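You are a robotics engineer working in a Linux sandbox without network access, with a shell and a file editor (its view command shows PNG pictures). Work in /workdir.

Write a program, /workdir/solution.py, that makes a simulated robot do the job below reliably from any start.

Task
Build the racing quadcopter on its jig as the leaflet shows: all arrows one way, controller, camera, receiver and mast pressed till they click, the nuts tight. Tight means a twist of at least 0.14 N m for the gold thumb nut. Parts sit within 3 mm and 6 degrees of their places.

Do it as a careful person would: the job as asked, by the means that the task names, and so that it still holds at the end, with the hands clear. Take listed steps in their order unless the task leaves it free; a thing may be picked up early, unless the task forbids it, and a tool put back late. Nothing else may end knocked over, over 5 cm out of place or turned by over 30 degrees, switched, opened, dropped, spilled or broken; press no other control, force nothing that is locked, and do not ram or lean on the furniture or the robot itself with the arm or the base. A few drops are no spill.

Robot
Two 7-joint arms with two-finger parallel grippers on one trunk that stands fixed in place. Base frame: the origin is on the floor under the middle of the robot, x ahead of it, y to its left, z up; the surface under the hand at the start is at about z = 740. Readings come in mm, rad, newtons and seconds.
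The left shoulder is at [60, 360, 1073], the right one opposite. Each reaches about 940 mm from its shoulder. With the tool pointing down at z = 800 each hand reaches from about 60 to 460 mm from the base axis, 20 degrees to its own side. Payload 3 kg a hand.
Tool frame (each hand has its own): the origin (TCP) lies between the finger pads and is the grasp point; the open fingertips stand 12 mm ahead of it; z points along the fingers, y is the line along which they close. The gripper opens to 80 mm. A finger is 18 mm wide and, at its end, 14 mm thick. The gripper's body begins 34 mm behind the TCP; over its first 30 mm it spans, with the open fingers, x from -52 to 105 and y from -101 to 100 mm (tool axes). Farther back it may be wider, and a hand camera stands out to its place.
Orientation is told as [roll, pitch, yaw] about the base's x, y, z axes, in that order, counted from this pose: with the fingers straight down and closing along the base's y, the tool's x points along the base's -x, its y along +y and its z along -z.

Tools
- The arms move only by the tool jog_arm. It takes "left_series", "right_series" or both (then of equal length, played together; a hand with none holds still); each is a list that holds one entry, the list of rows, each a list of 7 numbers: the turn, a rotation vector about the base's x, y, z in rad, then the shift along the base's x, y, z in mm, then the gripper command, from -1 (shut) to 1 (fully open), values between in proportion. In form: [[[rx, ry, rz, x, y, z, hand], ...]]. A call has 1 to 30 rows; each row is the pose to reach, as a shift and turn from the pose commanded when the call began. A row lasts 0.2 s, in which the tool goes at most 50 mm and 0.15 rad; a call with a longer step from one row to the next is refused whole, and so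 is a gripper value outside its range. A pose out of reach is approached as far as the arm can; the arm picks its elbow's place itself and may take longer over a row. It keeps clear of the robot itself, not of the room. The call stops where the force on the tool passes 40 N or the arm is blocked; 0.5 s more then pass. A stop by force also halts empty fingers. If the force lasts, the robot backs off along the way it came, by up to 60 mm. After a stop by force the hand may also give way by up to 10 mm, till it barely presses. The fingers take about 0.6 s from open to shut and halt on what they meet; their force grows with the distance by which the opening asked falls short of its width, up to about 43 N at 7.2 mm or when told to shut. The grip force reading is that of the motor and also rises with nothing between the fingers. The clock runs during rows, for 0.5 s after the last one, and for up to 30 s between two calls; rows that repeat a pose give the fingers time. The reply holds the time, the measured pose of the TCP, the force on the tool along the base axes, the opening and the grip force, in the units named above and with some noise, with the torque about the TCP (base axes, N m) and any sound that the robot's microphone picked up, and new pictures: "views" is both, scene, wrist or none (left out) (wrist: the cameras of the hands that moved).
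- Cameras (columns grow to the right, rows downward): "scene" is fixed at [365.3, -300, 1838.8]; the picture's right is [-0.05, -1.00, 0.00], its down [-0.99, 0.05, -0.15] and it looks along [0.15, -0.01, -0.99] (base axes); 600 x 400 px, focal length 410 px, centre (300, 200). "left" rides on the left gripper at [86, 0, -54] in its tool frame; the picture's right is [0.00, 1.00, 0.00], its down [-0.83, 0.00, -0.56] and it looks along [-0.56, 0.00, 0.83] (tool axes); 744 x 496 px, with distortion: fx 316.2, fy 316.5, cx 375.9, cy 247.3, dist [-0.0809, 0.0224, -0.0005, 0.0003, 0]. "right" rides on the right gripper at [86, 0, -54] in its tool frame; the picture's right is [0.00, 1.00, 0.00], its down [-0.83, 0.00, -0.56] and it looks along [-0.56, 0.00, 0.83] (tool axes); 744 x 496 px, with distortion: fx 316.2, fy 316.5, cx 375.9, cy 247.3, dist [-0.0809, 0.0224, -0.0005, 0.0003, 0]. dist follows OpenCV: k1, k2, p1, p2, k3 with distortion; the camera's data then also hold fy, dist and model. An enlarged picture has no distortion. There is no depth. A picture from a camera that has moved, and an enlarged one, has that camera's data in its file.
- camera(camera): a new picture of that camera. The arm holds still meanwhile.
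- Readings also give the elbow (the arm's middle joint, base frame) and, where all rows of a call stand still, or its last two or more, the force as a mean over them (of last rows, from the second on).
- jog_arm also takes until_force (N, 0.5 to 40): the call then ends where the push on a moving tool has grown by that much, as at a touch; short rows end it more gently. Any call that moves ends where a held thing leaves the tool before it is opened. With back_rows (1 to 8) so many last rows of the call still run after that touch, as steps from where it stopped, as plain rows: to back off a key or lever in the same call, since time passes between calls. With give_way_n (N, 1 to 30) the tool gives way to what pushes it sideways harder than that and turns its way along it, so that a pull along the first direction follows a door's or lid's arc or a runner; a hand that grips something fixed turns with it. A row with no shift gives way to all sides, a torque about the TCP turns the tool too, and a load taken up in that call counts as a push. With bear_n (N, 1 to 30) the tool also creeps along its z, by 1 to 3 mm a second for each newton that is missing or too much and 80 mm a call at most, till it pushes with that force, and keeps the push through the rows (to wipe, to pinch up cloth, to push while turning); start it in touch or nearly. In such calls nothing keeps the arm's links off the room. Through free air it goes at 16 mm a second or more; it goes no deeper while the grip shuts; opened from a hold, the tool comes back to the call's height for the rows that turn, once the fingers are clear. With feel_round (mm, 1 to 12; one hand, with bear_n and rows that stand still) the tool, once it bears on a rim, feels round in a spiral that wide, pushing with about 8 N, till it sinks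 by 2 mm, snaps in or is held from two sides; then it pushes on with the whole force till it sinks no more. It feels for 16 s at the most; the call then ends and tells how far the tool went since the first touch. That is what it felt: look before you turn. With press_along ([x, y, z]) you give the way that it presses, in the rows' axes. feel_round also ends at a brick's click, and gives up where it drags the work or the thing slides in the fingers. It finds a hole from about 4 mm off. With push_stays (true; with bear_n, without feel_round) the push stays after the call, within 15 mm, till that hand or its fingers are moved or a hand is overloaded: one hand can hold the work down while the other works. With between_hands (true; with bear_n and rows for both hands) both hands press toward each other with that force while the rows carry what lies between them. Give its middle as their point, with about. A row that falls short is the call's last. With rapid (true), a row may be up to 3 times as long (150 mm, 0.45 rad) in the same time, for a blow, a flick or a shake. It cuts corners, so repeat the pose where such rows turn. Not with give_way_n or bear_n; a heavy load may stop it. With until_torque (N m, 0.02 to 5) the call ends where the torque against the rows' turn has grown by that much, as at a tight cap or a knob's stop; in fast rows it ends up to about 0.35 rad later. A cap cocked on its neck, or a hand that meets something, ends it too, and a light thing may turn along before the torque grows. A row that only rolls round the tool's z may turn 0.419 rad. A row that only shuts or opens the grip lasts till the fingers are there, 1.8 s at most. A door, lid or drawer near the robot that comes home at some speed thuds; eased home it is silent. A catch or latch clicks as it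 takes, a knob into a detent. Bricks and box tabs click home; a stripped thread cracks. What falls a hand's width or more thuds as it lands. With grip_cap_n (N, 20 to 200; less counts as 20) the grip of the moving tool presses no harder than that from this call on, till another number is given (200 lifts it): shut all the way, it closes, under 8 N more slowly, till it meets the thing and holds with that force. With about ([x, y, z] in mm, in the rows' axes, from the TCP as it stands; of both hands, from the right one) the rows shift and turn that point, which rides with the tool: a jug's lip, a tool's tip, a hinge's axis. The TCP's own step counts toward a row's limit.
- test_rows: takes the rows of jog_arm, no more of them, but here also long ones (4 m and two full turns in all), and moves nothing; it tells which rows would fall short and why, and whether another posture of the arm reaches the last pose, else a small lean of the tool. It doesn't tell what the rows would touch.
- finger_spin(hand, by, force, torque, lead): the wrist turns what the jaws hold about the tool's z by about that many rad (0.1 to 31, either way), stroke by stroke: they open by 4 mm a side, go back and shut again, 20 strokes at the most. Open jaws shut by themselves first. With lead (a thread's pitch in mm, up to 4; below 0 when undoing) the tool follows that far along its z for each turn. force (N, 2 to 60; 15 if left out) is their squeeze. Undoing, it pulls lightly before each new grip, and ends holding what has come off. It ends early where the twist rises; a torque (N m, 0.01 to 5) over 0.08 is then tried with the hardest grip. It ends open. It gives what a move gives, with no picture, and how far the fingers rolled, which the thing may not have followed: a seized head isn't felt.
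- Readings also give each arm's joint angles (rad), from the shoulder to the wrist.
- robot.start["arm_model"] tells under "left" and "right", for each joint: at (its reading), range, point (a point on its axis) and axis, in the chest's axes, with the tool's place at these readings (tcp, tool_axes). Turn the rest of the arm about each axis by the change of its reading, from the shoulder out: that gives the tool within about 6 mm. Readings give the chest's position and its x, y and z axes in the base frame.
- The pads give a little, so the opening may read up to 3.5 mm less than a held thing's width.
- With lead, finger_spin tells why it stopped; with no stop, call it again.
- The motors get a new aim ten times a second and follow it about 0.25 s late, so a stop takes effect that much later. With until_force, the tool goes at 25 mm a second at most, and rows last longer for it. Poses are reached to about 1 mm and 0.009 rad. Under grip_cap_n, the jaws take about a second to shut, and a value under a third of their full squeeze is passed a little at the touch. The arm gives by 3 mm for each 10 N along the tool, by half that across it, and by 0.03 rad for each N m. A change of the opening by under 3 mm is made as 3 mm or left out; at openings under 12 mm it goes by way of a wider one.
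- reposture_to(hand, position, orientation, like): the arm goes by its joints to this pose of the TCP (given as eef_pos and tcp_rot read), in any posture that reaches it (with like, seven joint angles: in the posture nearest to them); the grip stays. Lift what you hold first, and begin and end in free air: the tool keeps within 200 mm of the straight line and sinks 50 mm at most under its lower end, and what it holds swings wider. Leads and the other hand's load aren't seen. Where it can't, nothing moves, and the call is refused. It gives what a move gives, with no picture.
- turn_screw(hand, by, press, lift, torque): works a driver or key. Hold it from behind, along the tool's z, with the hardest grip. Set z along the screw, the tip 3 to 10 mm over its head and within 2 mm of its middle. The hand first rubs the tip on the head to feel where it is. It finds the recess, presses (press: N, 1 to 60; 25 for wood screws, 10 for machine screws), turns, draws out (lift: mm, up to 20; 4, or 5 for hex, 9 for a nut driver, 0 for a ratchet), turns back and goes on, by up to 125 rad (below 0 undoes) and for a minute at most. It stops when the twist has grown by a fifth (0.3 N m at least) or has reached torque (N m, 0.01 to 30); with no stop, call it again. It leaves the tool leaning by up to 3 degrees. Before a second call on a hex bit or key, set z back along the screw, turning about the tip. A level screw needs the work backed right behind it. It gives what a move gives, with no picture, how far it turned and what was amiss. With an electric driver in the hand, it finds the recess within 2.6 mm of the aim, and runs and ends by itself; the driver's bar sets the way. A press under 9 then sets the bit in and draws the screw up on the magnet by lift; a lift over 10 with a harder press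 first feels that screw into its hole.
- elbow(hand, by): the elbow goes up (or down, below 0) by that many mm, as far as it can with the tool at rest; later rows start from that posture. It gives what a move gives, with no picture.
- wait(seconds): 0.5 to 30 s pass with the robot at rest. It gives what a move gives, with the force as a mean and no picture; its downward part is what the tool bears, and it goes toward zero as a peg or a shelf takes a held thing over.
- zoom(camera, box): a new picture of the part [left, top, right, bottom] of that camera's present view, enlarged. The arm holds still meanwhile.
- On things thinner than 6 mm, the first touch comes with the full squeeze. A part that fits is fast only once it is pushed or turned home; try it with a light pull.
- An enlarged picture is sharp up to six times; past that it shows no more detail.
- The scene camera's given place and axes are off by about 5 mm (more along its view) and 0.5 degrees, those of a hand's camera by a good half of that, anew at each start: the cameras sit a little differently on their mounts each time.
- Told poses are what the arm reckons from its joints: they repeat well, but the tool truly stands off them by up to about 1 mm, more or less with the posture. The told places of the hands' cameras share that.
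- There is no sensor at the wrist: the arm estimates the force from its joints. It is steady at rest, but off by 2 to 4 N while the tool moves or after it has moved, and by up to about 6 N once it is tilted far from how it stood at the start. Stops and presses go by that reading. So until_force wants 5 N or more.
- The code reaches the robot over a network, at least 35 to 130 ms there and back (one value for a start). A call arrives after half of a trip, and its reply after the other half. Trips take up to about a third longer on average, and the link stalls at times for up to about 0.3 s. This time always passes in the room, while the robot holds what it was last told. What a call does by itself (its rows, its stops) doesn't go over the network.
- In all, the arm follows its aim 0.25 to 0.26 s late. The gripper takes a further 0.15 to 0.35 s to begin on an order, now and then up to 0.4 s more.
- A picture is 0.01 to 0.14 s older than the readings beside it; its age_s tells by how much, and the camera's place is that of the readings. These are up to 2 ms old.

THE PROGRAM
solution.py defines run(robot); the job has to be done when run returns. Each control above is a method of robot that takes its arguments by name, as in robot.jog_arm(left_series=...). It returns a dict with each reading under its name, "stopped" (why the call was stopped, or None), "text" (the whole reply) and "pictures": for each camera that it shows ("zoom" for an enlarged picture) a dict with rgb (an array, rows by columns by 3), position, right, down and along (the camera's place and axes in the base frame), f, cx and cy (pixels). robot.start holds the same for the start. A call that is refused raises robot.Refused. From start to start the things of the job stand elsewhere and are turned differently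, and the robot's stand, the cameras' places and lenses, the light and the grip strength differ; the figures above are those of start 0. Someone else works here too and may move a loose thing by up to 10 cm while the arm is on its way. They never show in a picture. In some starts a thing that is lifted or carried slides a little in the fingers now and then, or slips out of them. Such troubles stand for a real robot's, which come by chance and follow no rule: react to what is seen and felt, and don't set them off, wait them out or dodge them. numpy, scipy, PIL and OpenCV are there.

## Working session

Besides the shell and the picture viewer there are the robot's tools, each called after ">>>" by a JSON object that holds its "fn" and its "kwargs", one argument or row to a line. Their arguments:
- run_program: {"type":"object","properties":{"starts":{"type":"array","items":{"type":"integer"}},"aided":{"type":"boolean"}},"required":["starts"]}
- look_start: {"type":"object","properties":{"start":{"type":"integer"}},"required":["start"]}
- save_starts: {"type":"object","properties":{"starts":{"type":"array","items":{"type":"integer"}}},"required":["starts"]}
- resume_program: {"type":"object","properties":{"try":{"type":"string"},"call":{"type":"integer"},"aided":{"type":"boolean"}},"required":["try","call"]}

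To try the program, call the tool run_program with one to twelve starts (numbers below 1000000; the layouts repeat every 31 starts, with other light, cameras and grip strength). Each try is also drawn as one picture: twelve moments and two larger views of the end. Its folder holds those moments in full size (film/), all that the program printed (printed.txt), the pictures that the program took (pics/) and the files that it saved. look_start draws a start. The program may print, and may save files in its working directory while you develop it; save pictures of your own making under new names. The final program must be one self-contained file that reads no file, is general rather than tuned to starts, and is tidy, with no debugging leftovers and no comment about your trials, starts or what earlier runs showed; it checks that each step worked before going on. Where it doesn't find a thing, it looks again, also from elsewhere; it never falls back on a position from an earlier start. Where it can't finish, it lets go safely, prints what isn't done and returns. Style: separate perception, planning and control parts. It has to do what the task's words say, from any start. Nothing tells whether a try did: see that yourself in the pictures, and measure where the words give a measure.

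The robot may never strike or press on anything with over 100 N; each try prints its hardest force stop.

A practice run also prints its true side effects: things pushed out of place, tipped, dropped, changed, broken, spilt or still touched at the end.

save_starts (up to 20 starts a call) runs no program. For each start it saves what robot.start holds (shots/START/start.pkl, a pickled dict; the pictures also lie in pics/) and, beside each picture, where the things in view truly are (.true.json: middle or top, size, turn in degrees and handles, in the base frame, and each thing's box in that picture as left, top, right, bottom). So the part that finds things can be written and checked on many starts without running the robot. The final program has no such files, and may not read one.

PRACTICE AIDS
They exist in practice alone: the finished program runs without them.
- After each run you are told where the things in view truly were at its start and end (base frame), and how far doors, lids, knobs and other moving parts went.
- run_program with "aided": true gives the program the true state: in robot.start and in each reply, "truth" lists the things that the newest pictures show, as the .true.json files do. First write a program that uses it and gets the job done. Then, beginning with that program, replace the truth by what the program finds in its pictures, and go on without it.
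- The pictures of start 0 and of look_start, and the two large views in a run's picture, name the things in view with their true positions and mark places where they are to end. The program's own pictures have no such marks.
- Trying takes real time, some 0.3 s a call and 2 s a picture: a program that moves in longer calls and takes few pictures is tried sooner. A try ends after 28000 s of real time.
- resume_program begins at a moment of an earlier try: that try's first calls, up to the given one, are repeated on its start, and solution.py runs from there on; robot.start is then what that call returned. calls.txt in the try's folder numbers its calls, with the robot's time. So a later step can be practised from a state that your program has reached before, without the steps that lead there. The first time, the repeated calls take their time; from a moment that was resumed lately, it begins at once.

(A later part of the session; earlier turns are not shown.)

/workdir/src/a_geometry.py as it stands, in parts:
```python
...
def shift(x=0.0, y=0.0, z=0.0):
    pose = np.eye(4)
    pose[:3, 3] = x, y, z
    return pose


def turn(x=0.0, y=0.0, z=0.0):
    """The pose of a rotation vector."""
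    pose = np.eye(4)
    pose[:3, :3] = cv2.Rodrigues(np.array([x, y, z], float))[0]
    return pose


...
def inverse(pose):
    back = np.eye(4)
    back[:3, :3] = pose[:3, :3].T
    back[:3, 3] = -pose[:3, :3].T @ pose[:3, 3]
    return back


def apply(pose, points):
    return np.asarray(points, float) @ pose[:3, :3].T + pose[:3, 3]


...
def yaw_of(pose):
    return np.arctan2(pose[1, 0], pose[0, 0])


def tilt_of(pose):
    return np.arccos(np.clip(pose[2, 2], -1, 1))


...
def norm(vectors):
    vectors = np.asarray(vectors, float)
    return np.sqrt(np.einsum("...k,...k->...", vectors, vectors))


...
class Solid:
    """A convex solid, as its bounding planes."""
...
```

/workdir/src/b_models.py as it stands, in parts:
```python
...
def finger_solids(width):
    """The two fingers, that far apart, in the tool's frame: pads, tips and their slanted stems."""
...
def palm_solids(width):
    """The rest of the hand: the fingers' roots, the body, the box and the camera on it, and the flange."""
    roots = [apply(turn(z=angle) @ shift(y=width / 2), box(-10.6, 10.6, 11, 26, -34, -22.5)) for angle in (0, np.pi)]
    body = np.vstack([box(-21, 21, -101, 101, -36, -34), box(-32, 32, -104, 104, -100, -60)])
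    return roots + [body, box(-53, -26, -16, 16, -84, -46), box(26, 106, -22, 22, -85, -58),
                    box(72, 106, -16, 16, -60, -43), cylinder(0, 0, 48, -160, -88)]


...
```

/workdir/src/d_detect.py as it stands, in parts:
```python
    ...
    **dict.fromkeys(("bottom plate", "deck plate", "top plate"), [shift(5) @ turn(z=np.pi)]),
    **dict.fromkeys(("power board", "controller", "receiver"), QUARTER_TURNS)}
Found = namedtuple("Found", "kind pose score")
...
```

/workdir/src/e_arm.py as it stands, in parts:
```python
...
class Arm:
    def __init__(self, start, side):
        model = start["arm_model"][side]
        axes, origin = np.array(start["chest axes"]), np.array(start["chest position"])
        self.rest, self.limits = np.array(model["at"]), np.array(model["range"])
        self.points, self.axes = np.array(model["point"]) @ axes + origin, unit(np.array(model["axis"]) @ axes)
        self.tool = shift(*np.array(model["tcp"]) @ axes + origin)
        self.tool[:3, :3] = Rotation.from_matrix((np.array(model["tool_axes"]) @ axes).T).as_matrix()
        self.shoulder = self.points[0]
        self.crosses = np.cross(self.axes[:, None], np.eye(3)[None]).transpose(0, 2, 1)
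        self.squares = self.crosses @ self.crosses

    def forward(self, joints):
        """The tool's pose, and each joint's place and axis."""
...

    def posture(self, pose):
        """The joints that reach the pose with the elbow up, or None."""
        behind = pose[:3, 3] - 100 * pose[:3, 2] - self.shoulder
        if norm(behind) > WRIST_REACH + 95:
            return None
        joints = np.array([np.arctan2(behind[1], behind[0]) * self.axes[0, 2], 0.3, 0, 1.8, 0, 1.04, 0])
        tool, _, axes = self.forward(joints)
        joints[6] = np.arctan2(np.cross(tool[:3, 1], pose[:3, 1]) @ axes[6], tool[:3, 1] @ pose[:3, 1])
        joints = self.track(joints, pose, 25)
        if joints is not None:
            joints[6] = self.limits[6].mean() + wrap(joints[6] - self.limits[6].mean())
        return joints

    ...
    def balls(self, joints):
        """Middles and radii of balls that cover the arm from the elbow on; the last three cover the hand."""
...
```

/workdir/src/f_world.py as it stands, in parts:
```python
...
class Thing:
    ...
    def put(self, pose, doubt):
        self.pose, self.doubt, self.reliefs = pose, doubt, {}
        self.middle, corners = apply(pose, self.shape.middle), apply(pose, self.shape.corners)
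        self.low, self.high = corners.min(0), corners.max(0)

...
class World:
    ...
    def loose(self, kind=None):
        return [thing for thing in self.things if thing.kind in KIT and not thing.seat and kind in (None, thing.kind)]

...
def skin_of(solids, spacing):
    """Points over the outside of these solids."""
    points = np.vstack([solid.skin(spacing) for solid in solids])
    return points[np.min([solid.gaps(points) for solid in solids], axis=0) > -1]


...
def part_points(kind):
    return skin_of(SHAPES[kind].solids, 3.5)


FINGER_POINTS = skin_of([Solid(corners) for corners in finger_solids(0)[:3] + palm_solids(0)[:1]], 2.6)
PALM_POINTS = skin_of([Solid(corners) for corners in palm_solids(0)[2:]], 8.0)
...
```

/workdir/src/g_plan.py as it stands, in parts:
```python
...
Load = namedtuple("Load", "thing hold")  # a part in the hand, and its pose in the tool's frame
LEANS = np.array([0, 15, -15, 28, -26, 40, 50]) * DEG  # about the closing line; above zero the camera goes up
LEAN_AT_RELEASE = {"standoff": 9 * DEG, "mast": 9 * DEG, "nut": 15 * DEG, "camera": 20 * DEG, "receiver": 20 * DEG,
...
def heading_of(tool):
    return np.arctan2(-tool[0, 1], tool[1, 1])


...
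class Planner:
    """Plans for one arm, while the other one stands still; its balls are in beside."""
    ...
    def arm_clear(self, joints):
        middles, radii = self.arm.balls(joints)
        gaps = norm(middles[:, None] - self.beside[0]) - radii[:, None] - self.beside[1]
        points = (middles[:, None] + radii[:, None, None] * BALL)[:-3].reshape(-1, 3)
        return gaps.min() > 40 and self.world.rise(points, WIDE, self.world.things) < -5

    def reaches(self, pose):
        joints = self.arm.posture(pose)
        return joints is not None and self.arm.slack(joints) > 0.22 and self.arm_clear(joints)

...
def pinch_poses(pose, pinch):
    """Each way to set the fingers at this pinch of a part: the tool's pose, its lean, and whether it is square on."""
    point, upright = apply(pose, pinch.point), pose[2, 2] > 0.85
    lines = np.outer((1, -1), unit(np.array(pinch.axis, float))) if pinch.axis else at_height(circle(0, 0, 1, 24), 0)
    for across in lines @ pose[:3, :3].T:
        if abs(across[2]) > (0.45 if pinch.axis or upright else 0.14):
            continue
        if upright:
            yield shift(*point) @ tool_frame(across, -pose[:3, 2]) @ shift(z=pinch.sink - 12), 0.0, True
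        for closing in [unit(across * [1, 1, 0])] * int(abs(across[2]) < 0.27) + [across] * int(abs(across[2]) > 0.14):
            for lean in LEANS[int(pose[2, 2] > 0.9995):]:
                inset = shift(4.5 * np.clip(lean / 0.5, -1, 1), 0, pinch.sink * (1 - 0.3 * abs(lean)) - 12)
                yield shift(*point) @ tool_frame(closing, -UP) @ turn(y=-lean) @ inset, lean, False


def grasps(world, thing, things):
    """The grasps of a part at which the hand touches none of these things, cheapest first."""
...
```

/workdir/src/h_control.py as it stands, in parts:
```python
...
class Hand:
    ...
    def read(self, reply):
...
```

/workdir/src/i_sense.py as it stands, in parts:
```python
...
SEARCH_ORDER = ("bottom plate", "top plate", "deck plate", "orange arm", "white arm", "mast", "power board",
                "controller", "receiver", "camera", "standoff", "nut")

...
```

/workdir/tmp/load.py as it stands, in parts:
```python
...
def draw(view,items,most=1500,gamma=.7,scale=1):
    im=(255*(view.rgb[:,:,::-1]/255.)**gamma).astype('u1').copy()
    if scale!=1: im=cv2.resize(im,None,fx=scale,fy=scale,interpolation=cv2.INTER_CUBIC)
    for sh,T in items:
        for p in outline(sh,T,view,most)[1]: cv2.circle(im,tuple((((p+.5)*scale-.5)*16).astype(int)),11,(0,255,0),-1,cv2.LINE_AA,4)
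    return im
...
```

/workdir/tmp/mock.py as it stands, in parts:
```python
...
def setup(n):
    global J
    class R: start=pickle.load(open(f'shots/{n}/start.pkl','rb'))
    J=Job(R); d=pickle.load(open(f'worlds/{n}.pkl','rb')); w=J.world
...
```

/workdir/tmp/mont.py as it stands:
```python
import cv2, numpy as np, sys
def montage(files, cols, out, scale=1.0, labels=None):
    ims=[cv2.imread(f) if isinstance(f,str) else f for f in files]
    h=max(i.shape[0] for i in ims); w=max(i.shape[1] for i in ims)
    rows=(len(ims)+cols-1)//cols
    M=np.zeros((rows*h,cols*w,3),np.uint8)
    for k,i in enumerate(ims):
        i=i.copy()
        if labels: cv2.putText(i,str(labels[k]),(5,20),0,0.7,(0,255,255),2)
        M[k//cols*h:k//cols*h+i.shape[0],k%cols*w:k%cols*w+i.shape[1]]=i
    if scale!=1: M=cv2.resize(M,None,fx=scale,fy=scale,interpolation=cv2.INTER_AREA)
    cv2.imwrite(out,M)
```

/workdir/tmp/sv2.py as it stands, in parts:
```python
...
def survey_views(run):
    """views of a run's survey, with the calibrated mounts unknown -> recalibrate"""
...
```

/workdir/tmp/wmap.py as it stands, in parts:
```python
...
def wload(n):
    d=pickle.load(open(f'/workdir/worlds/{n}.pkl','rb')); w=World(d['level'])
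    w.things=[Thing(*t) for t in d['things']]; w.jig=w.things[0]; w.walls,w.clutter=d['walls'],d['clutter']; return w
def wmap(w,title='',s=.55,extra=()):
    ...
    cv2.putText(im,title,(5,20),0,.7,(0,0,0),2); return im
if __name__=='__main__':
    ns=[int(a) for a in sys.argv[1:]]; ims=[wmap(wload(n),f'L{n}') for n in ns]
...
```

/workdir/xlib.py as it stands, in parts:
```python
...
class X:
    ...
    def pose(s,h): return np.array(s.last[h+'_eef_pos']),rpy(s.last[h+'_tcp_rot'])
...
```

View /workdir/tmp/o.png

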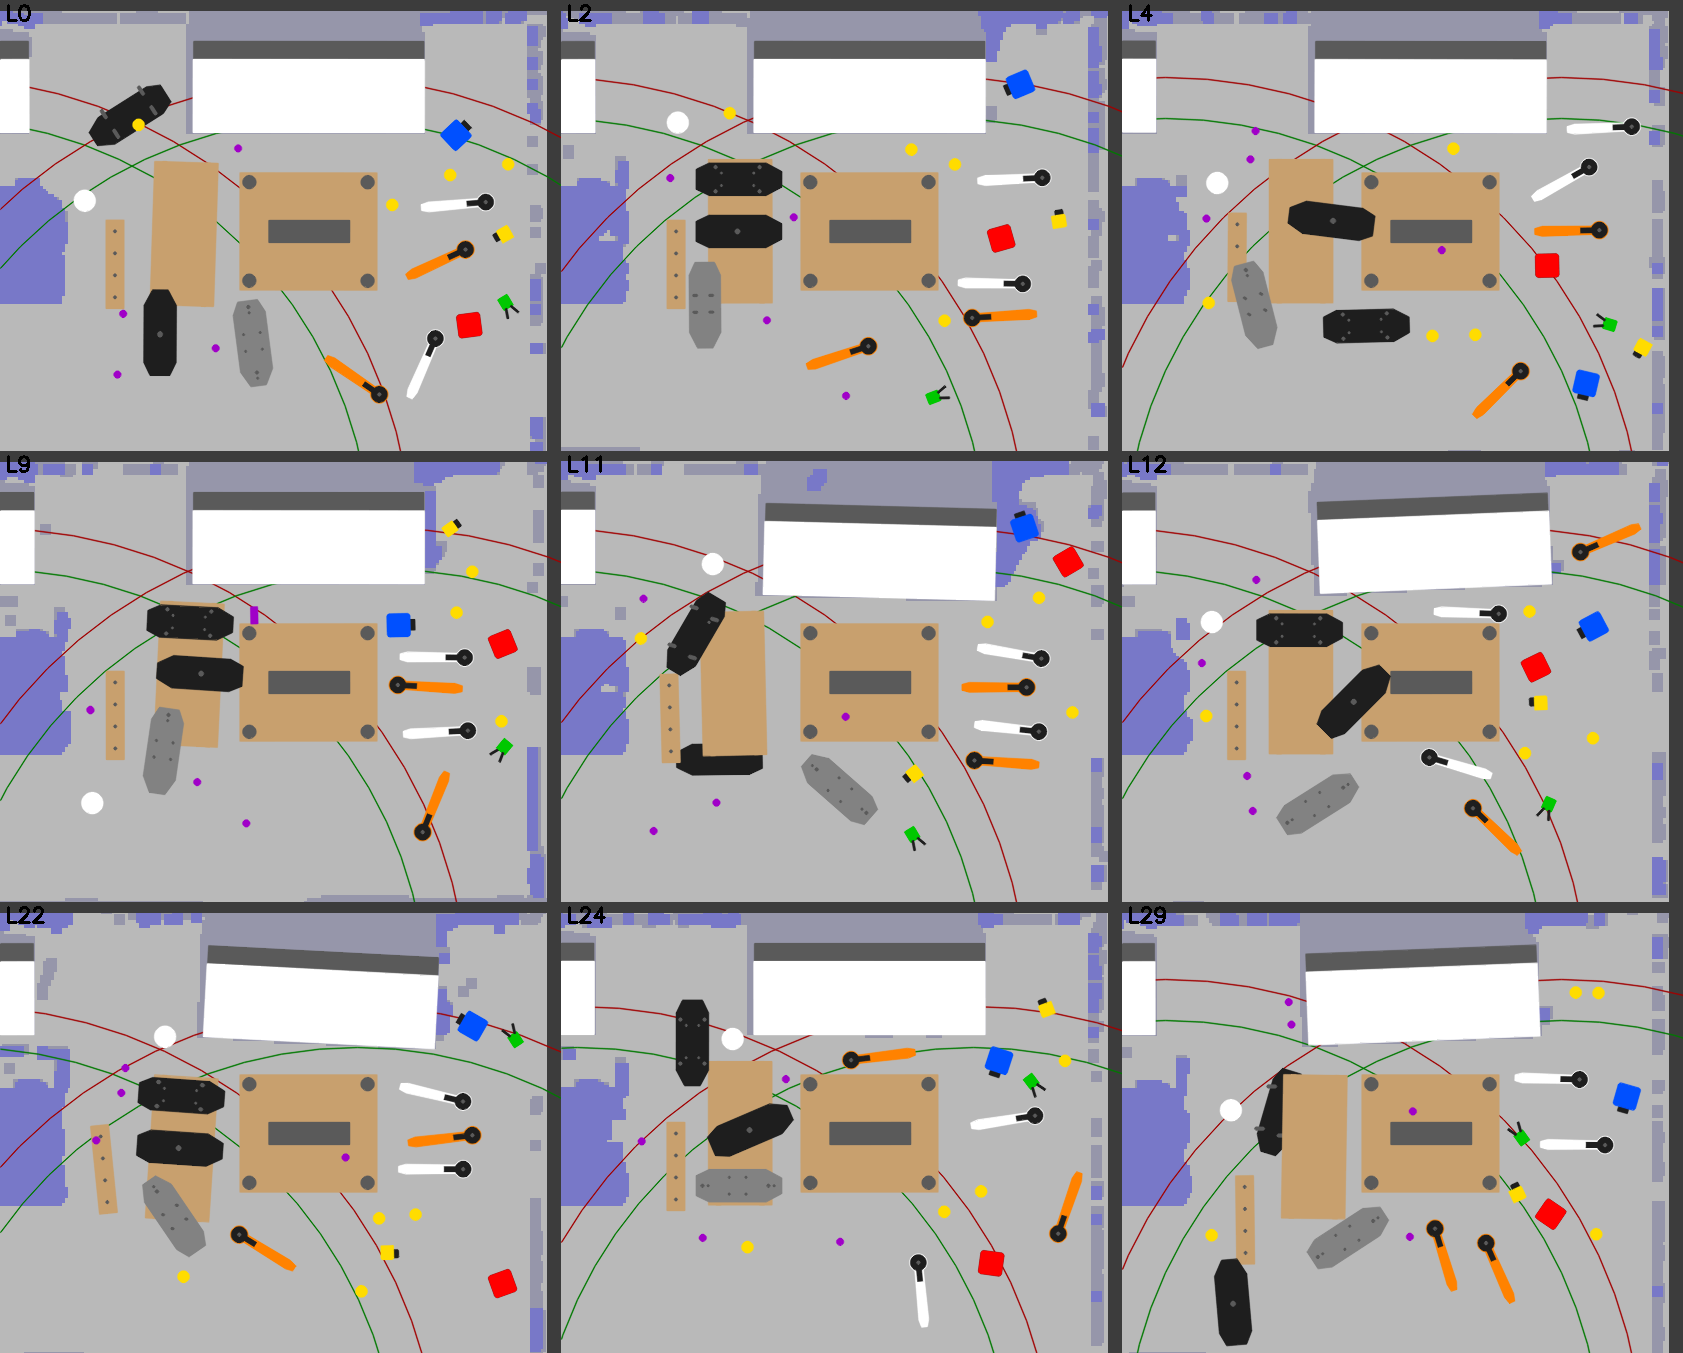

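```bash
cd /workdir && python3 - <<'EOF'
import re
p='src/f_world.py'; s=open(p).read()
s=s.replace("FINGER_POINTS = skin_of([Solid(corners) for corners in finger_solids(0)[:3] + palm_solids(0)[:1]], 2.6)",
"PAD = box(-9, 9, 0, 14.3, -5.3, 12)\nFINGER_POINTS = skin_of([Solid(corners) for corners in (PAD, finger_solids(0)[2], palm_solids(0)[0])], 2.6)")
open(p,'w').write(s)
EOF
cat > tmp/feas.py <<'EOF'
exec(open('/workdir/tmp/wmap.py').read().split("if __name__")[0])
WRIST_REACH=716
base=copy.deepcopy(PINCHES)
def skew(thing,roll=0):
    mid=thing.shape.solids[0].middle*[1,1,0]+[0,0,thing.shape.middle[2]]
    pts=(part_points(thing.kind)-mid)@thing.pose[:3,:3].T; out=[]
    for a in np.arange(0,np.pi if not roll else 2*np.pi,np.pi/12):
        u=np.array([np.cos(a),np.sin(a),0]); v=np.cross(UP,u)
        w=2*np.abs(pts[np.abs(pts@v)<11]@u).max()
        out.append(Pinch(tuple(mid),tuple(thing.pose[:3,:3].T@(u*np.cos(roll)+UP*np.sin(roll))),w,5,0.5,5))
    return out
for n in [int(a) for a in sys.argv[1:]]:
    w=wload(n); st=pickle.load(open(f'shots/{n}/start.pkl','rb')); arms={s:Arm(st,s) for s in('left','right')}
    pl={s:Planner(w,arms[s],arms[o].balls(arms[o].posture(PARKS[o]))) for s,o in(('left','right'),('right','left'))}
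    fix=[t for t in w.things if t.kind not in KIT]; res=[]
    for t in w.loose():
        t.put(t.pose,.4)
        def best(things,first=True):
            b=None
            for g in grasps(w,t,things):
                for s in('right','left'):
                    if norm((g.pose[:3,3]-arms[s].shoulder)[:2])<930 and pl[s].reaches(g.pose):
                        r=norm(arms[s].forward(arms[s].posture(g.pose))[1][5]-arms[s].shoulder)
                        if b is None or r<b[0]: b=(round(r),s[0],round(tilt_of(g.pose@TOOL_DOWN)/DEG),round(heading_of(g.pose)/DEG))
                        if r<690: return b
            return b
        PINCHES[t.kind]=base[t.kind]; b=best(fix)
        if b is None or b[0]>695:
            r=[t.kind,t.middle[:2].round(),b]
            if t.kind in('power board','controller','receiver','camera','nut','standoff'):
                PINCHES[t.kind]=skew(t); c=best(fix); r.append(c)
                if c is None or c[0]>695: PINCHES[t.kind]=skew(t,.2); r.append(best(fix))
            res.append(r)
    print(n,*res,sep='\n    ',flush=True)
EOF
(python3 tmp/feas.py $(seq 0 15) > tmp/f1.txt 2>&1 &) ; python3 tmp/feas.py $(seq 16 30) > tmp/f2.txt 2>&1; sleep 5; cat tmp/f1.txt tmp/f2.txt | sed 's/array//'
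```

```text
0
    ['receiver', ([ 514., -683.]), None, (485, 'r', 0, -90)]
    ['nut', ([844., -11.]), None, None, None]
1
    ['camera', ([ 652., -490.]), None, (525, 'r', 0, -90)]
2
    ['power board', ([ 916., -491.]), None, None, None]
    ['nut', ([865.,  34.]), None, None, None]
3
    ['receiver', ([ 717., -483.]), None, (582, 'r', 0, -90)]
    ['nut', ([ 942., -421.]), None, None, None]
4
    ['camera', ([ 435., -505.]), None, None, (360, 'r', 19, -75)]
5
    ['receiver', ([ 428., -469.]), None, (322, 'r', 0, -90)]
6
    ['power board', ([ 903., -405.]), None, None, None]
    ['receiver', ([ 675., -506.]), None, (555, 'r', 15, -90)]
7
    ['power board', ([ 900., -459.]), None, None, None]
8
    ['power board', ([ 875., -462.]), None, None, None]
    ['camera', ([ 573., -482.]), None, (452, 'r', 0, -90)]
    ['standoff', ([921., 203.]), None, None, None]
9
    ['receiver', ([ 526., -571.]), None, (443, 'r', 2, -90)]
    ['camera', ([ 931., -481.]), None, None, None]
    ['standoff', ([ 771., -121.]), None, (672, 'r', 0, 0)]
10
    ['nut', ([906., 267.]), None, None, None]
11
    ['mast', ([865.,  64.]), None]
    ['controller', ([ 869., -582.]), None, None, None]
    ['power board', ([ 934., -501.]), None, None, None]
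12
    ['orange arm', ([ 907., -539.]), None]
13
    ['controller', ([ 913., -362.]), None, None, None]
    ['standoff', ([870., 149.]), None, None, (672, 'l', 30, -30)]
14
    ['white arm', ([ 895., -368.]), None]
    ['receiver', ([ 685., -483.]), None, (552, 'r', 0, -90)]
15
    ['receiver', ([ 722., -508.]), None, (601, 'r', 15, -90)]
16
    ['receiver', ([ 492., -477.]), None, (384, 'r', 0, -90)]
    ['camera', ([ 774., -501.]), None, (646, 'r', 15, -90)]
17
    ['power board', ([ 864., -451.]), None, None, None]
    ['receiver', ([ 519., -521.]), None, None, None]
18
    ['controller', ([ 876., -462.]), None, (669, 'r', 28, 15)]
19
    ['mast', ([916., 181.]), None]
    ['receiver', ([ 577., -515.]), None, (471, 'r', 1, -90)]
    ['camera', ([ 854., -437.]), None, (679, 'r', 15, 30)]
20
    ['power board', ([ 815., -666.]), None, None, None]
    ['nut', ([ 875., -671.]), None, None, None]
21
    ['power board', ([ 913., -547.]), None, None, None]
    ['receiver', ([ 487., -585.]), None, (410, 'r', 1, -90)]
22
    ['mast', ([875., -10.]), None]
    ['power board', ([ 897., -565.]), None, None, None]
    ['receiver', ([ 877., -642.]), None, None, None]
23
    ['camera', ([ 918., -471.]), None, None, None]
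    ['standoff', ([888.,  73.]), None, None, None]
    ['nut', ([ 872., -604.]), None, None, None]
24
    ['mast', ([871.,  78.]), None]
    ['camera', ([ 928., -491.]), None, None, None]
25
    ['receiver', ([ 560., -506.]), None, (450, 'r', 15, -90)]
26
    ['camera', ([ 671., -502.]), None, (541, 'r', 15, -90)]
27
    ['power board', ([ 868., -536.]), None, None, None]
    ['camera', ([ 467., -545.]), None, (367, 'r', 15, -75)]
28
    ['nut', ([ 908., -372.]), None, None, None]
29
    ['standoff', ([889., 137.]), None, None, None]
    ['nut', ([ 906., -384.]), None, None, None]
    ['nut', ([ 905., -426.]), None, None, None]
30
    ['receiver', ([ 448., -469.]), None, (342, 'r', 0, -90)]
    ['standoff', ([907., 144.]), None, None, None]
    ['nut', ([ 900., -354.]), None, None, None]
```

```bash
cd /workdir && cat > tmp/why.py <<'EOF'
exec(open('/workdir/tmp/feas.py').read().split("for n in [int")[0])
n=int(sys.argv[1]); kind=sys.argv[2]; side=sys.argv[3] if len(sys.argv)>3 else 'right'
w=wload(n); st=pickle.load(open(f'shots/{n}/start.pkl','rb')); arms={s:Arm(st,s) for s in('left','right')}
pl={s:Planner(w,arms[s],arms[o].balls(arms[o].posture(PARKS[o]))) for s,o in(('left','right'),('right','left'))}
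fix=[t for t in w.things if t.kind not in KIT]
t=max(w.loose(kind),key=lambda t:t.middle[0]); t.put(t.pose,.4); print(t.middle,arms[side].limits.tolist())
if kind in('power board','controller','receiver','camera'): PINCHES[kind]=skew(t)
tab={}
for g in grasps(w,t,fix):
    q=arms[side].posture(g.pose); h=round(heading_of(g.pose)/DEG/15); l=round(np.arcsin(g.pose[2,0])/DEG)
    if q is None: r='.'
    else:
        a=arms[side]; m=np.minimum(q-a.limits[:,0],a.limits[:,1]-q)
        r=f'q{m.argmin()+1}' if m.min()<.22 else 'W' if not pl[side].arm_clear(q) else ''
        r=str(round(norm(a.forward(q)[1][5]-a.shoulder)))+r
    tab.setdefault(l,{})[h]=r
for l in sorted(tab): print(l,' '.join(f'{h*15}:{r}' for h,r in sorted(tab[l].items())))
EOF
python3 tmp/why.py 28 nut; python3 tmp/why.py 2 "power board"; python3 tmp/why.py 9 camera
python3 - <<'EOF'
exec(open('/workdir/tmp/load.py').read())
st=pickle.load(open('/workdir/shots/0/start.pkl','rb')); a=Arm(st,'right')
T=shift(700,-360,760)@TOOL_DOWN; q=a.posture(T); print(q); print(a.forward(q)[1])
EOF
```

```text
[ 907.7  -371.78  746.02] [[-2.86234, 2.86234], [-1.72788, 1.72788], [-2.86234, 2.86234], [0.10472, 3.03687], [-2.86234, 2.86234], [-0.57596, 3.12414], [-3.64774, 2.07694]]
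-28 60:. 75:. 90:. 105:. 120:. 135:. 150:.
-15 75:. 90:. 105:. 120:. 135:.
26 -30:.
[ 915.74 -490.57  744.19] [[-2.86234, 2.86234], [-1.72788, 1.72788], [-2.86234, 2.86234], [0.10472, 3.03687], [-2.86234, 2.86234], [-0.57596, 3.12414], [-3.64774, 2.07694]]
-28 45:. 60:. 75:. 90:. 105:.
-15 60:. 75:. 90:. 105:. 120:.
0 75:. 90:. 105:.
[ 931.13 -480.94  751.88] [[-2.86234, 2.86234], [-1.72788, 1.72788], [-2.86234, 2.86234], [0.10472, 3.03687], [-2.86234, 2.86234], [-0.57596, 3.12414], [-3.64774, 2.07694]]
-28 60:. 75:. 90:.
-15 75:. 90:. 105:.
[-0.    0.75 -0.    1.82  0.    0.57 -0.  ]
[[  60.24 -359.98 1072.9 ]
 [  60.24 -359.98 1072.9 ]
 [ 276.26 -359.96 1303.51]
 [ 336.49 -360.   1247.11]
 [ 611.87 -359.95  967.08]
 [ 611.87 -359.95  967.08]
 [ 699.85 -359.96  860.11]]
```

```bash
cd /workdir && python3 - <<'EOF'
p='src/e_arm.py'; s=open(p).read()
s=s.replace("""        self.shoulder = self.points[0]
""","""        self.shoulder, wrist = self.points[0], apply(inverse(self.tool), self.points[5])
        self.wrist_behind, self.wrist_aside = -wrist[2], norm(wrist[:2])
""")
s=s.replace("""    def posture(self, pose):
        \"\"\"The joints that reach the pose with the elbow up, or None.\"\"\"
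        behind = pose[:3, 3] - 100 * pose[:3, 2] - self.shoulder
        if norm(behind) > WRIST_REACH + 95:
            return None
""","""    def stretch(self, pose):
        \"\"\"How far from the shoulder the wrist is at the least, with the tool in this pose.\"\"\"
        shoulder = apply(inverse(pose), self.shoulder)
        return np.hypot(shoulder[2] + self.wrist_behind, norm(shoulder[:2]) - self.wrist_aside)

    def posture(self, pose):
        \"\"\"The joints that reach the pose with the elbow up, or None.\"\"\"
        if self.stretch(pose) > WRIST_REACH:
            return None
        behind = pose[:3, 3] - self.wrist_behind * pose[:3, 2] - self.shoulder
""")
open(p,'w').write(s)
EOF
sed -i 's/^WRIST_REACH=716/WRIST_REACH=718/' tmp/feas.py
(python3 tmp/feas.py $(seq 0 15) > tmp/f1.txt 2>&1 &) ; python3 tmp/feas.py $(seq 16 30) > tmp/f2.txt 2>&1; sleep 8; cat tmp/f1.txt tmp/f2.txt | sed 's/array//' | grep -v "None, ([3-6][0-9][0-9], 'r', [0-9]*, -[79][05])\]" | tr -d "'[]" | tr '\n' ' ' | sed 's/  */ /g; s/ \([0-9][0-9]*\) \([a-z]\)/\n\1 \2/g'
```

```text
0 nut, (844., -11.), (707, r, 28, -4), (704, r, 28, 0), (697, r, 28, 180) 1
2 power board, ( 916., -491.), None, None, None nut, (865., 34.), (709, l, 28, -31), (709, l, 28, -30), (709, l, 28, -30)
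3 nut, ( 942., -421.), None, None, None 4 5
6 power board, ( 903., -405.), None, (707, r, 28, 45), (707, r, 28, 45)
7 power board, ( 900., -459.), None, None, None
8 power board, ( 875., -462.), (710, r, 15, 125), (701, r, 26, 120), (701, r, 26, 120) standoff, (921., 203.), (712, l, 28, -14), (714, l, 28, -15), (711, l, 30, -30)
9 camera, ( 931., -481.), None, None, None standoff, ( 771., -121.), (718, r, 15, 1), (672, r, 0, 0) 10
11 controller, ( 869., -582.), None, None, None power board, ( 934., -501.), None, None, None
12 orange arm, ( 907., -539.), (702, r, 28, 38)
13 controller, ( 913., -362.), None, None, None
14 white arm, ( 895., -368.), None 15 16
17 receiver, ( 519., -521.), None, None, None 18
19 camera, ( 854., -437.), (717, r, 0, 81), (679, r, 15, 30)
20 power board, ( 815., -666.), None, (717, r, 15, 90), (717, r, 15, 90) nut, ( 875., -671.), None, None, None
21 power board, ( 913., -547.), None, None, None
22 mast, (875., -10.), (704, r, 40, 23) power board, ( 897., -565.), (710, r, 28, 15), (710, r, 28, 15), (710, r, 28, 15) receiver, ( 877., -642.), None, (718, r, 28, -60), (718, r, 28, -60)
23 camera, ( 918., -471.), None, None, None standoff, (888., 73.), (714, l, 28, -27), (717, l, 28, -30), (712, l, 30, -30) nut, ( 872., -604.), (711, r, 28, -61), None, None
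24 camera, ( 928., -491.), None, (715, r, 28, 0), (715, r, 28, 0) 25 26 27
28 nut, ( 908., -372.), None, None, (704, r, 30, 60)
29 standoff, (889., 137.), None, None, (714, l, 30, -75) nut, ( 906., -384.), (706, r, 28, 39), (712, r, 28, 45), (692, r, 30, 45)
30 standoff, (907., 144.), None, None, None nut, ( 900., -354.), None, None, (696, r, 30, 60) 
```

```bash
cd /workdir && python3 - <<'EOF'
p='src/g_plan.py'; s=open(p).read()
s=s.replace("turn(y=-lean) @ inset","turn(y=lean) @ inset").replace("LEANS = np.array([0, 15, -15, 28, -26, 40, 50])","LEANS = np.array([0, 15, -15, 28, -26, -34, 40, 49])")
open(p,'w').write(s)
EOF
cat > tmp/fe.sh <<'EOF'
(python3 tmp/feas.py $(seq 0 15) > tmp/f1.txt 2>&1 &) ; python3 tmp/feas.py $(seq 16 30) > tmp/f2.txt 2>&1; while pgrep -f feas.py >/dev/null; do sleep 1; done; cat tmp/f1.txt tmp/f2.txt | sed 's/array//' | grep -v "None, ([3-6][0-9][0-9], 'r', [0-9]*, -[79][05])\]" | tr -d "'[]" | tr '\n' ' ' | sed 's/  */ /g; s/ \([0-9][0-9]*\) \([a-z]\)/\n\1 \2/g'
EOF
sh tmp/fe.sh
```

```text
0 1
2 power board, ( 916., -491.), None, None, None nut, (865., 34.), (700, l, 40, 164), (701, l, 40, 165), (701, l, 40, 165)
3 nut, ( 942., -421.), None, None, None 4 5
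6 power board, ( 903., -405.), None, (714, r, 26, 45), (714, r, 26, 45)
7 power board, ( 900., -459.), None, None, None
8 standoff, (921., 203.), (698, l, 49, -179), (701, l, 49, -180), (701, l, 49, 180)
9 camera, ( 931., -481.), None, None, None standoff, ( 771., -121.), None, (672, r, 0, 0)
10 standoff, (726., 247.), None, (586, l, 15, 60)
11 controller, ( 869., -582.), (710, r, 26, -60), (710, r, 26, -60), (710, r, 26, -60) power board, ( 934., -501.), None, None, None 12
13 controller, ( 913., -362.), None, None, None
14 white arm, ( 895., -368.), None 15 16
17 receiver, ( 519., -521.), None, None, None
18 controller, ( 876., -462.), (697, r, 26, 41), (688, r, 26, 30)
19 camera, ( 854., -437.), (717, r, 15, 81), (682, r, 15, 30)
20 power board, ( 815., -666.), None, None, None nut, ( 875., -671.), None, None, None
21 power board, ( 913., -547.), None, None, None
22 mast, (875., -10.), (705, r, 49, -157) power board, ( 897., -565.), None, None, None receiver, ( 877., -642.), None, (703, r, 49, 120), (703, r, 49, 120)
23 camera, ( 918., -471.), None, None, None standoff, (888., 73.), (703, l, 40, 153), (713, l, 34, -30), (701, l, 50, 150) nut, ( 872., -604.), (698, r, 49, 119), (697, r, 49, 120), (697, r, 49, 120)
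24 camera, ( 928., -491.), None, None, None
25 receiver, ( 560., -506.), None, (478, r, 49, 90) 26 27
28 nut, ( 908., -372.), None, None, (708, r, 28, 60)
29 standoff, (889., 137.), (717, l, 34, -61), (717, l, 34, -60), (717, l, 34, -60) nut, ( 906., -384.), (698, r, 40, -141), None, (708, r, 28, 60) nut, ( 905., -426.), (701, r, 26, 10), (703, r, 26, 15), (695, r, 28, 30)
30 standoff, (907., 144.), None, None, None 
```

```bash
cd /workdir && cat > tmp/why2.py <<'EOF'
exec(open('/workdir/tmp/feas.py').read().split("for n in [int")[0])
_c=circle
def circle(x,y,r,c=None): return _c(x,y,r,72 if c==24 and r==1 else c)
LEANS=np.array([0,10,20,28,35,42,49,55,-10,-20,-28,-33,-37])*DEG
for n,kind,side in ((30,'standoff','left'),(29,'standoff','left'),(23,'standoff','left'),(8,'standoff','left'),(22,'mast','right'),(22,'mast','left'),(17,'receiver','right')):
    w=wload(n); st=pickle.load(open(f'shots/{n}/start.pkl','rb')); arms={s:Arm(st,s) for s in('left','right')}
    pl={s:Planner(w,arms[s],arms[o].balls(arms[o].posture(PARKS[o]))) for s,o in(('left','right'),('right','left'))}
    fix=[t for t in w.things if t.kind not in KIT]
    t=max(w.loose(kind),key=lambda t:t.middle[0]); t.put(t.pose,.4); print('==',n,kind,t.middle,[ (x.pose[:2,3].round(),round(yaw_of(x.pose)/DEG,1),x.doubt) for x in w.things if x.kind=='leaflet'][0])
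    if kind=='receiver': PINCHES[kind]=skew(t)
    out=[]
    for g in grasps(w,t,fix):
        a=arms[side]; q=a.posture(g.pose); h=round(heading_of(g.pose)/DEG); l=-round(np.arcsin(g.pose[2,0])/DEG)
        if q is None: r='.'
        else:
            m=np.minimum(q-a.limits[:,0],a.limits[:,1]-q)
            r=f'q{m.argmin()+1}' if m.min()<.22 else 'W' if not pl[side].arm_clear(q) else ''
        out.append((round(a.stretch(g.pose)),f'{h}/{-l}{r}'))
    print(' '.join(f'{s}:{r}' for s,r in sorted(out)[:22]))
EOF
python3 tmp/why2.py
```

```text
== 30 standoff [907.11 143.79 754.34] (array([824., -99.]), np.float64(-0.1), 2)
698:137/55 702:132/55 706:127/55 712:122/55 720:117/55. 726:-58/-37. 728:112/55. 732:-63/-37. 736:-63/-33. 738:-68/-37. 739:107/55. 742:-68/-33. 746:-73/-37. 749:-73/-33. 750:102/55. 754:-78/-37. 756:-78/-33. 762:97/55. 763:-83/-37. 764:-83/-33. 767:-83/-28. 772:-88/-37.
== 29 standoff [888.98 137.41 754.17] (array([830., 591.]), np.float64(0.1), 2)
681:144/55q7 682:139/55 685:134/55 689:129/55 694:124/55 701:119/55 703:-51/-37 708:-56/-37 709:114/55 713:-56/-33 713:-61/-37 718:-61/-33 719:109/55. 720:-66/-37. 724:-66/-33. 727:-71/-37. 730:-71/-33. 730:104/55. 735:-76/-37. 737:-76/-33. 741:99/55. 743:-81/-37.
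== 23 standoff [888.31  73.31 753.95] (array([ 821., -197.]), np.float64(-2.2), 2)
698:143/55q7 699:138/55q7 699:148/49q7 699:148/55q7 699:153/49q7 699:158/49 699:163/49 700:133/55 700:143/49q7 700:153/55q7 700:158/55 700:163/55W 700:168/55W 701:138/49q7 702:153/42q7 702:158/42 703:128/55 703:133/49q7 703:148/42q7 704:143/42q7 706:-22/-37 706:128/49q7
== 8 standoff [920.83 202.69 754.25] (array([830., 589.]), np.float64(0.1), 2)
697:151/55q7 697:156/55q7 698:-179/49 698:-179/55W 698:146/55q7 698:156/49q7 698:161/49q7 698:161/55q7 698:166/49 698:171/49 698:176/49 698:176/55W 699:141/55 699:151/49q7 699:166/55 699:171/55 700:146/49q7 700:166/42 700:171/42 701:-179/42 701:161/42q7 701:176/42
== 22 mast [875.19  -9.54 761.05] (array([ 865., -289.]), np.float64(-3.0), 2)
704:-172/55W 704:-177/55 705:-152/49 705:-152/55 705:-157/49 705:-162/49 705:-162/55 705:-167/49 705:-167/55W 706:-157/55 706:-172/49 706:178/55 707:-177/49 708:-157/42 708:-162/42 708:173/55 708:178/49 709:-167/42 710:-172/42 711:173/49 712:-177/42 712:168/55
== 22 mast [875.19  -9.54 761.05] (array([ 865., -289.]), np.float64(-3.0), 2)
712:133/55q7 712:138/55q7 712:143/55q7 712:168/55q2 712:173/55q2 712:178/55q2 713:143/49q7 713:148/49q7 713:148/55q7 713:153/49 713:153/55q2 713:158/49 713:158/55q2 713:163/49 713:163/55q2 713:168/49 714:-177/55q2 714:128/55q7 714:138/49q7 714:173/49 715:133/49q7 715:178/49
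== 17 receiver [ 519.15 -521.    747.48] (array([829., 589.]), np.float64(0.1), 2)
373:105/55 392:-90/-28q7 406:90/55 445:75/55
```

```bash
cd /workdir && python3 - <<'EOF'
exec(open('/workdir/tmp/wmap.py').read().split("if __name__")[0])
for n in range(31):
    w=wload(n); print(n,[((x.pose[:3,3]-w.jig.pose[:3,3]).round(1).tolist(),round(yaw_of(x.pose)/DEG,1),x.doubt) for x in w.things if x.kind=='leaflet'])
EOF
cat tmp/sv2.py; ls runs/017_start61 | head -30
```

```text
0 [([180.2, -0.5, 0.1], np.float64(-0.1), 2), ([180.1, 718.2, 0.1], np.float64(0.1), 2)]
1 [([179.7, 709.8, 0.1], np.float64(0.1), 2), ([179.9, -0.3, 0.2], np.float64(0.0), 2)]
2 [([179.8, 709.3, 0.1], np.float64(0.1), 2), ([180.2, -0.2, -0.0], np.float64(-0.0), 2)]
3 [([179.7, 709.6, 0.0], np.float64(0.0), 2), ([180.4, -0.8, 0.2], np.float64(0.0), 2)]
4 [([181.2, 709.7, 0.0], np.float64(-0.1), 2), ([180.0, -0.2, 0.0], np.float64(-0.1), 2)]
5 [([179.8, 709.7, 0.1], np.float64(0.0), 2), ([179.8, -0.3, 0.1], np.float64(-0.1), 2)]
6 [([179.0, 709.7, 0.0], np.float64(0.1), 2), ([175.3, 3.9, -0.0], np.float64(-1.0), 2)]
7 [([179.0, 708.9, 0.0], np.float64(0.1), 2), ([179.9, -0.6, 0.1], np.float64(0.0), 2)]
8 [([180.4, 709.8, 0.0], np.float64(0.1), 2), ([180.8, -0.6, 0.2], np.float64(-0.1), 2)]
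9 [([179.7, 709.0, 0.0], np.float64(-0.0), 2), ([179.8, -0.2, 0.0], np.float64(-0.1), 2)]
10 [([179.5, 709.5, 0.0], np.float64(0.1), 2), ([180.0, -0.1, 0.2], np.float64(-0.0), 2)]
11 [([180.7, 709.6, 0.0], np.float64(0.0), 2), ([155.0, -17.0, 0.1], np.float64(-1.5), 2)]
12 [([170.8, -10.0, 0.0], np.float64(2.3), 2), ([179.1, 710.3, 0.0], np.float64(0.1), 2)]
13 [([179.6, 708.7, 0.0], np.float64(0.2), 2), ([170.5, 16.5, 0.1], np.float64(0.5), 2)]
14 [([179.1, 708.9, 0.0], np.float64(0.1), 2), ([180.1, -0.4, 0.0], np.float64(-0.0), 2)]
15 [([180.1, 709.7, 0.1], np.float64(0.1), 2), ([172.7, -9.5, 0.1], np.float64(-0.9), 2)]
16 [([179.9, 708.3, 0.0], np.float64(0.1), 2), ([179.9, -0.5, 0.1], np.float64(-0.0), 2)]
17 [([179.2, 709.0, 0.0], np.float64(0.1), 2), ([180.0, -0.4, 0.1], np.float64(-0.1), 2)]
18 [([180.3, 709.2, 0.0], np.float64(0.1), 2), ([180.1, -0.2, 0.1], np.float64(-0.1), 2)]
19 [([179.7, 708.7, 0.0], np.float64(0.1), 2), ([180.2, -0.4, 0.1], np.float64(-0.0), 2)]
20 [([179.7, 709.0, 0.0], np.float64(0.1), 2), ([167.1, -56.3, 0.1], np.float64(-1.8), 2)]
21 [([179.8, 709.5, -0.0], np.float64(-0.0), 2), ([181.1, -0.1, 0.2], np.float64(-0.1), 2)]
22 [([165.3, -18.9, 0.1], np.float64(-3.0), 2), ([179.5, 709.2, 0.0], np.float64(0.1), 2)]
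23 [([171.3, 22.9, 0.1], np.float64(-2.2), 2), ([179.7, 709.7, 0.0], np.float64(0.1), 2)]
24 [([180.6, 710.5, 0.0], np.float64(0.0), 2), ([180.1, -0.1, 0.1], np.float64(-0.0), 2)]
25 [([166.1, -15.0, 0.0], np.float64(-0.5), 2), ([180.1, 709.4, 0.0], np.float64(-0.0), 2)]
26 [([179.4, 708.7, 0.0], np.float64(0.1), 2), ([179.8, -0.5, 0.0], np.float64(-0.0), 2)]
27 [([179.0, 819.3, 0.0], np.float64(0.3), 32), ([172.0, -3.1, 0.0], np.float64(-0.6), 2)]
28 [([178.3, 709.3, 0.0], np.float64(0.1), 2), ([163.3, 22.1, 0.1], np.float64(-2.1), 2)]
29 [([179.5, 710.9, 0.0], np.float64(0.1), 2), ([169.3, 11.0, 0.0], np.float64(2.3), 2)]
30 [([175.0, 21.3, 0.3], np.float64(-0.1), 2), ([179.4, 709.5, 0.0], np.float64(0.1), 2)]
exec(open('/workdir/tmp/load.py').read())
def survey_views(run):
    """views of a run's survey, with the calibrated mounts unknown -> recalibrate"""
    vs=[vload(run,n) for n in range(1,len(glob.glob(f'/workdir/runs/{run}/v*.pkl'))+1)]
    W=pickle.load(open(f'/workdir/runs/{run}/world.pkl','rb'))
    out=[];shots=[];fv=[];mounts=[];neut=[]
    for k,side in enumerate(('left','right')):
        own=[(v,d) for v,w,d in vs if d['side']==side and d['things'] and d['t']<45]
        f=[i for i,(v,d) in enumerate(own) if not v.lens[0]][0]
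        g,_=mount_from_fingers(own[f][0],own[f][1]['tool']); fv.append(g); mounts.append(g.camera)
        shots+=[(k,d['tool'],v) for v,d in own[:f]]; neut.append(table_colour([v.rgb for v,d in own[:f]]))
    for k,T,v in shots: v.camera=T@mounts[k]; v.neutral=neut[k]
    mounts,pose,sc=calibrate(mounts,fv,shots,W['things'][0][1])
    for k,T,v in shots: v.camera=T@mounts[k]; v.mask=None
    w=World(pose[2,3]); w.jig=Thing('jig',flat(*pose[:3,3],yaw_of(pose)),.3); w.things=[w.jig]
    return [v for _,_,v in shots],w,W
calls.txt
calls_log.txt
film
film.png
log.txt
pics
printed.txt
solution.py
v001.pkl
v002.pkl
v003.pkl
v004.pkl
v005.pkl
v006.pkl
v007.pkl
v008.pkl
v009.pkl
v010.pkl
world.pkl
```

```bash
cd /workdir && python3 - <<'EOF'
exec(open('/workdir/tmp/sv2.py').read())
views,w,W=survey_views('017_start61')
L=[(SHAPES[k],p) for k,p,_ in W['things'] if k=='leaflet']
ims=[cv2.resize(draw(v,L,900),(620,414)) for v in views][1:7]
cv2.imwrite('tmp/o.png',np.vstack([np.hstack(ims[:3]),np.hstack(ims[3:6])]))
EOF
```

```text
(no output)
```

View /workdir/tmp/o.png

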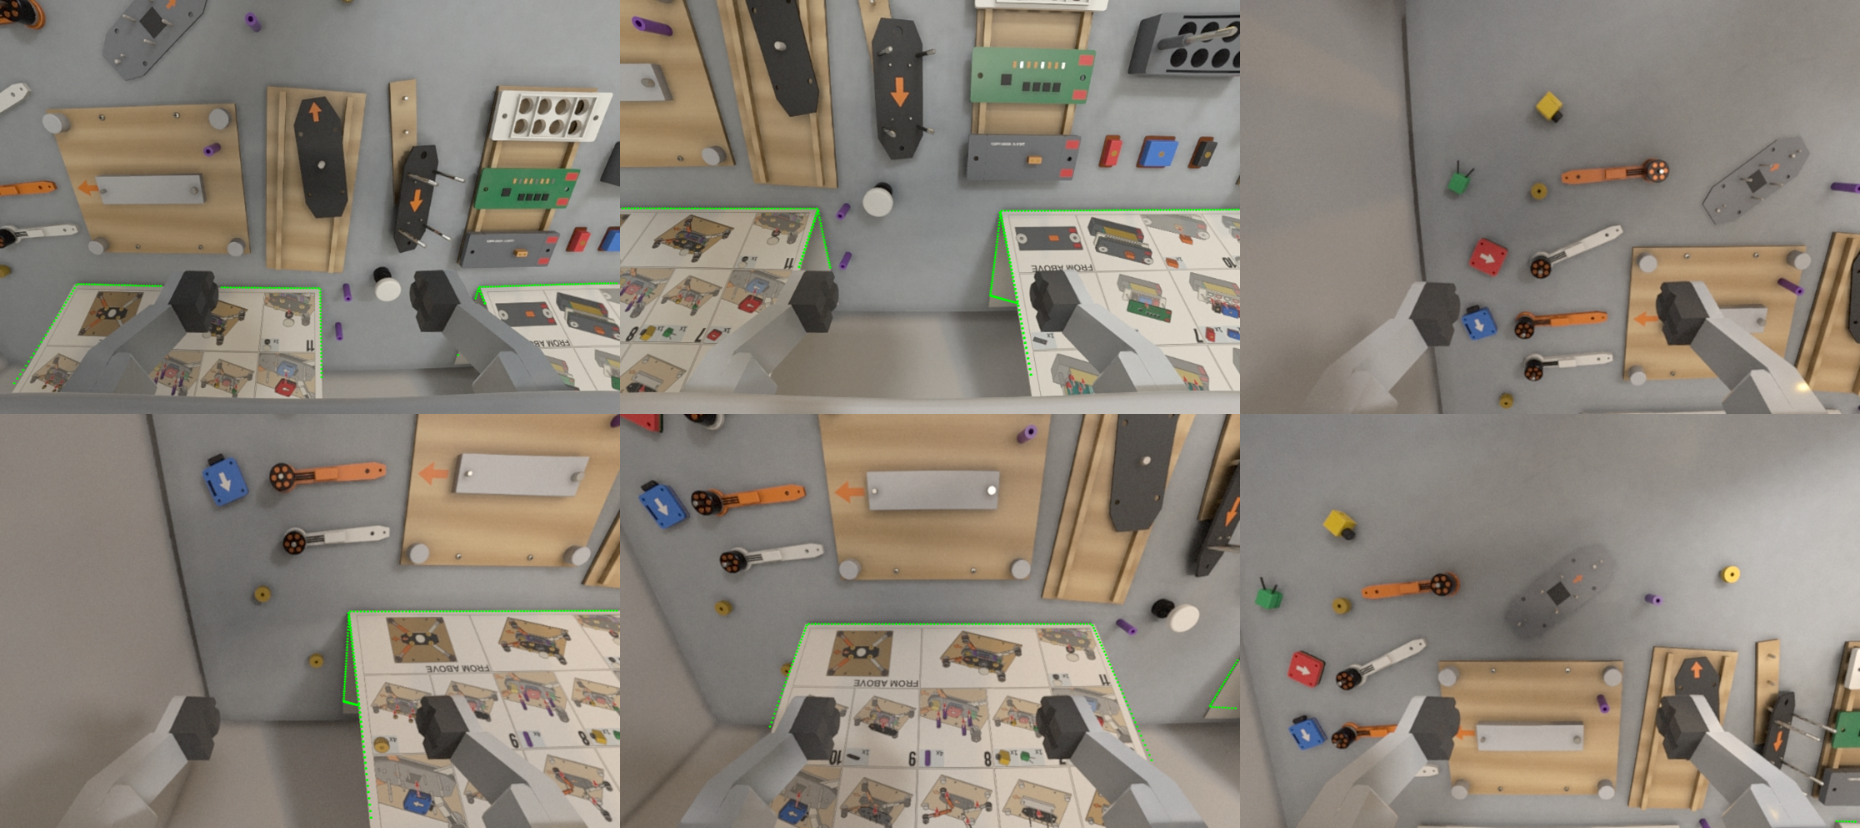

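```bash
cd /workdir
cd src && mv f_world.py c_world.tmp && mv c_vision.py d_vision.tmp && mv d_detect.py e_detect.tmp && mv i_sense.py f_sense.tmp && mv e_arm.py g_arm.tmp && mv h_control.py k_hand.tmp && mv g_plan.py ../bak/g_plan_ctx6.py && mv j_job.py ../bak/j_job_ctx6.py && for f in *.tmp; do mv $f ${f%.tmp}.py; done; ls; grep -E "held|build|down|pressed|spun|inspect" ../runs/015_start35/log.txt | awk '{print $2,$3,$4,$5}' | grep held | sort | uniq | tr '\n' ';' | cut -c1-1500; grep -n "snap\|heard" ../runs/015_start35/calls_log.txt | head -5 | cut -c1-250; grep -n "twist" ../runs/015_start35/calls_log.txt | head -3 | cut -c1-420
```

```text
a_geometry.py
b_models.py
c_world.py
d_vision.py
e_detect.py
f_sense.py
g_arm.py
k_hand.py
held bottom plate 0.88;held bottom plate 0.9;held controller 0.92 [;held controller 0.95 [;held deck plate 0.78;held deck plate 0.83;held deck plate 0.86;held deck plate 0.9;held mast 0.76 [;held mast 0.8 [-0.07;held mast 0.82 [;held mast 0.88 [;held nut 0.71 [-0.77;held nut 0.73 [-0.92;held nut 0.77 [-0.11;held nut 0.78 [-0.09;held orange arm 0.72;held orange arm 0.73;held orange arm 0.85;held orange arm 0.86;held orange arm 0.87;held power board 0.91;held power board 0.92;held power board 0.93;held power board 0.94;held receiver 0.78 [;held receiver 0.87 [-0.31;held receiver 0.89 [;held receiver 0.9 [-0.13;held standoff 0.59 [;held standoff 0.81 [-0.75;held standoff 0.92 [;held standoff 0.93 [;held standoff 0.94 [;held standoff 0.95 [;held standoff 0.97 [;held standoff 0.97 [-0.03;held standoff 0.98 [;held standoff 0.98 [-0.45;held top plate 0.9;held top plate 0.91;held top plate 0.97;held top plate 0.98;held white arm 0.63;held white arm 0.67;held white arm 0.77;held white arm 0.81;held white arm 0.82;held white arm 0.85;
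792:   -> 462.5 r [ 649.2 -119.9  791.9] F[-0.5 -0.2  4. ] w40.6 q[ 0.35 -2.51] stopped in row 11 (right hand): the force on the tool changed by as much as was asked; the commanded pose now lies on the row's line, as far along as the tool got ['heard
898:   -> 526.1 r [650.5 -60.6 784.7] F[-1.6 -0.7  4.4] w18.7 q[ 0.32 -0.87] stopped in row 11 (right hand): the force on the tool changed by as much as was asked; the commanded pose now lies on the row's line, as far along as the tool got ['heard: s
1532:   -> 1194.0 r [ 650.6 -119.8  846.1] F[-5.2 -0.3  3.9] w36.4 q[0.2  0.48] stopped in row 11 (right hand): the force on the tool changed by as much as was asked; the commanded pose now lies on the row's line, as far along as the tool got ['heard
1370:   -> 952.4 r [ 627.5 -160.4  817.3] F[-0.1  0.6  0.9] w30.9 q[ 0.15 -0.11] the twist at the wrist rose to the torque asked for ['stops so far: 2, the hardest at 40 N', 'fingers rolled: 4.346', 'strokes: 4', 'stopped: the twist at the wrist rose to the torque asked for'] {'right_mean force': [-0.02, 0.51, 0.96], 'stops so far': '2, the hardest at 40 N', 'fingers rolled': 4.346, 'strokes': 4}
1431:   -> 1135.5 r [628.2 -80.  817.3] F[-0.3 -0.7 -0.3] w31.2 q[0.15 0.04] the twist at the wrist rose to the torque asked for ['stops so far: 2, the hardest at 40 N', 'fingers rolled: 4.346', 'strokes: 4', 'stopped: the twist at the wrist rose to the torque asked for'] {'right_mean force': [-0.15, -0.61, -0.37], 'stops so far': '2, the hardest at 40 N', 'fingers rolled': 4.346, 'strokes': 4}
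```

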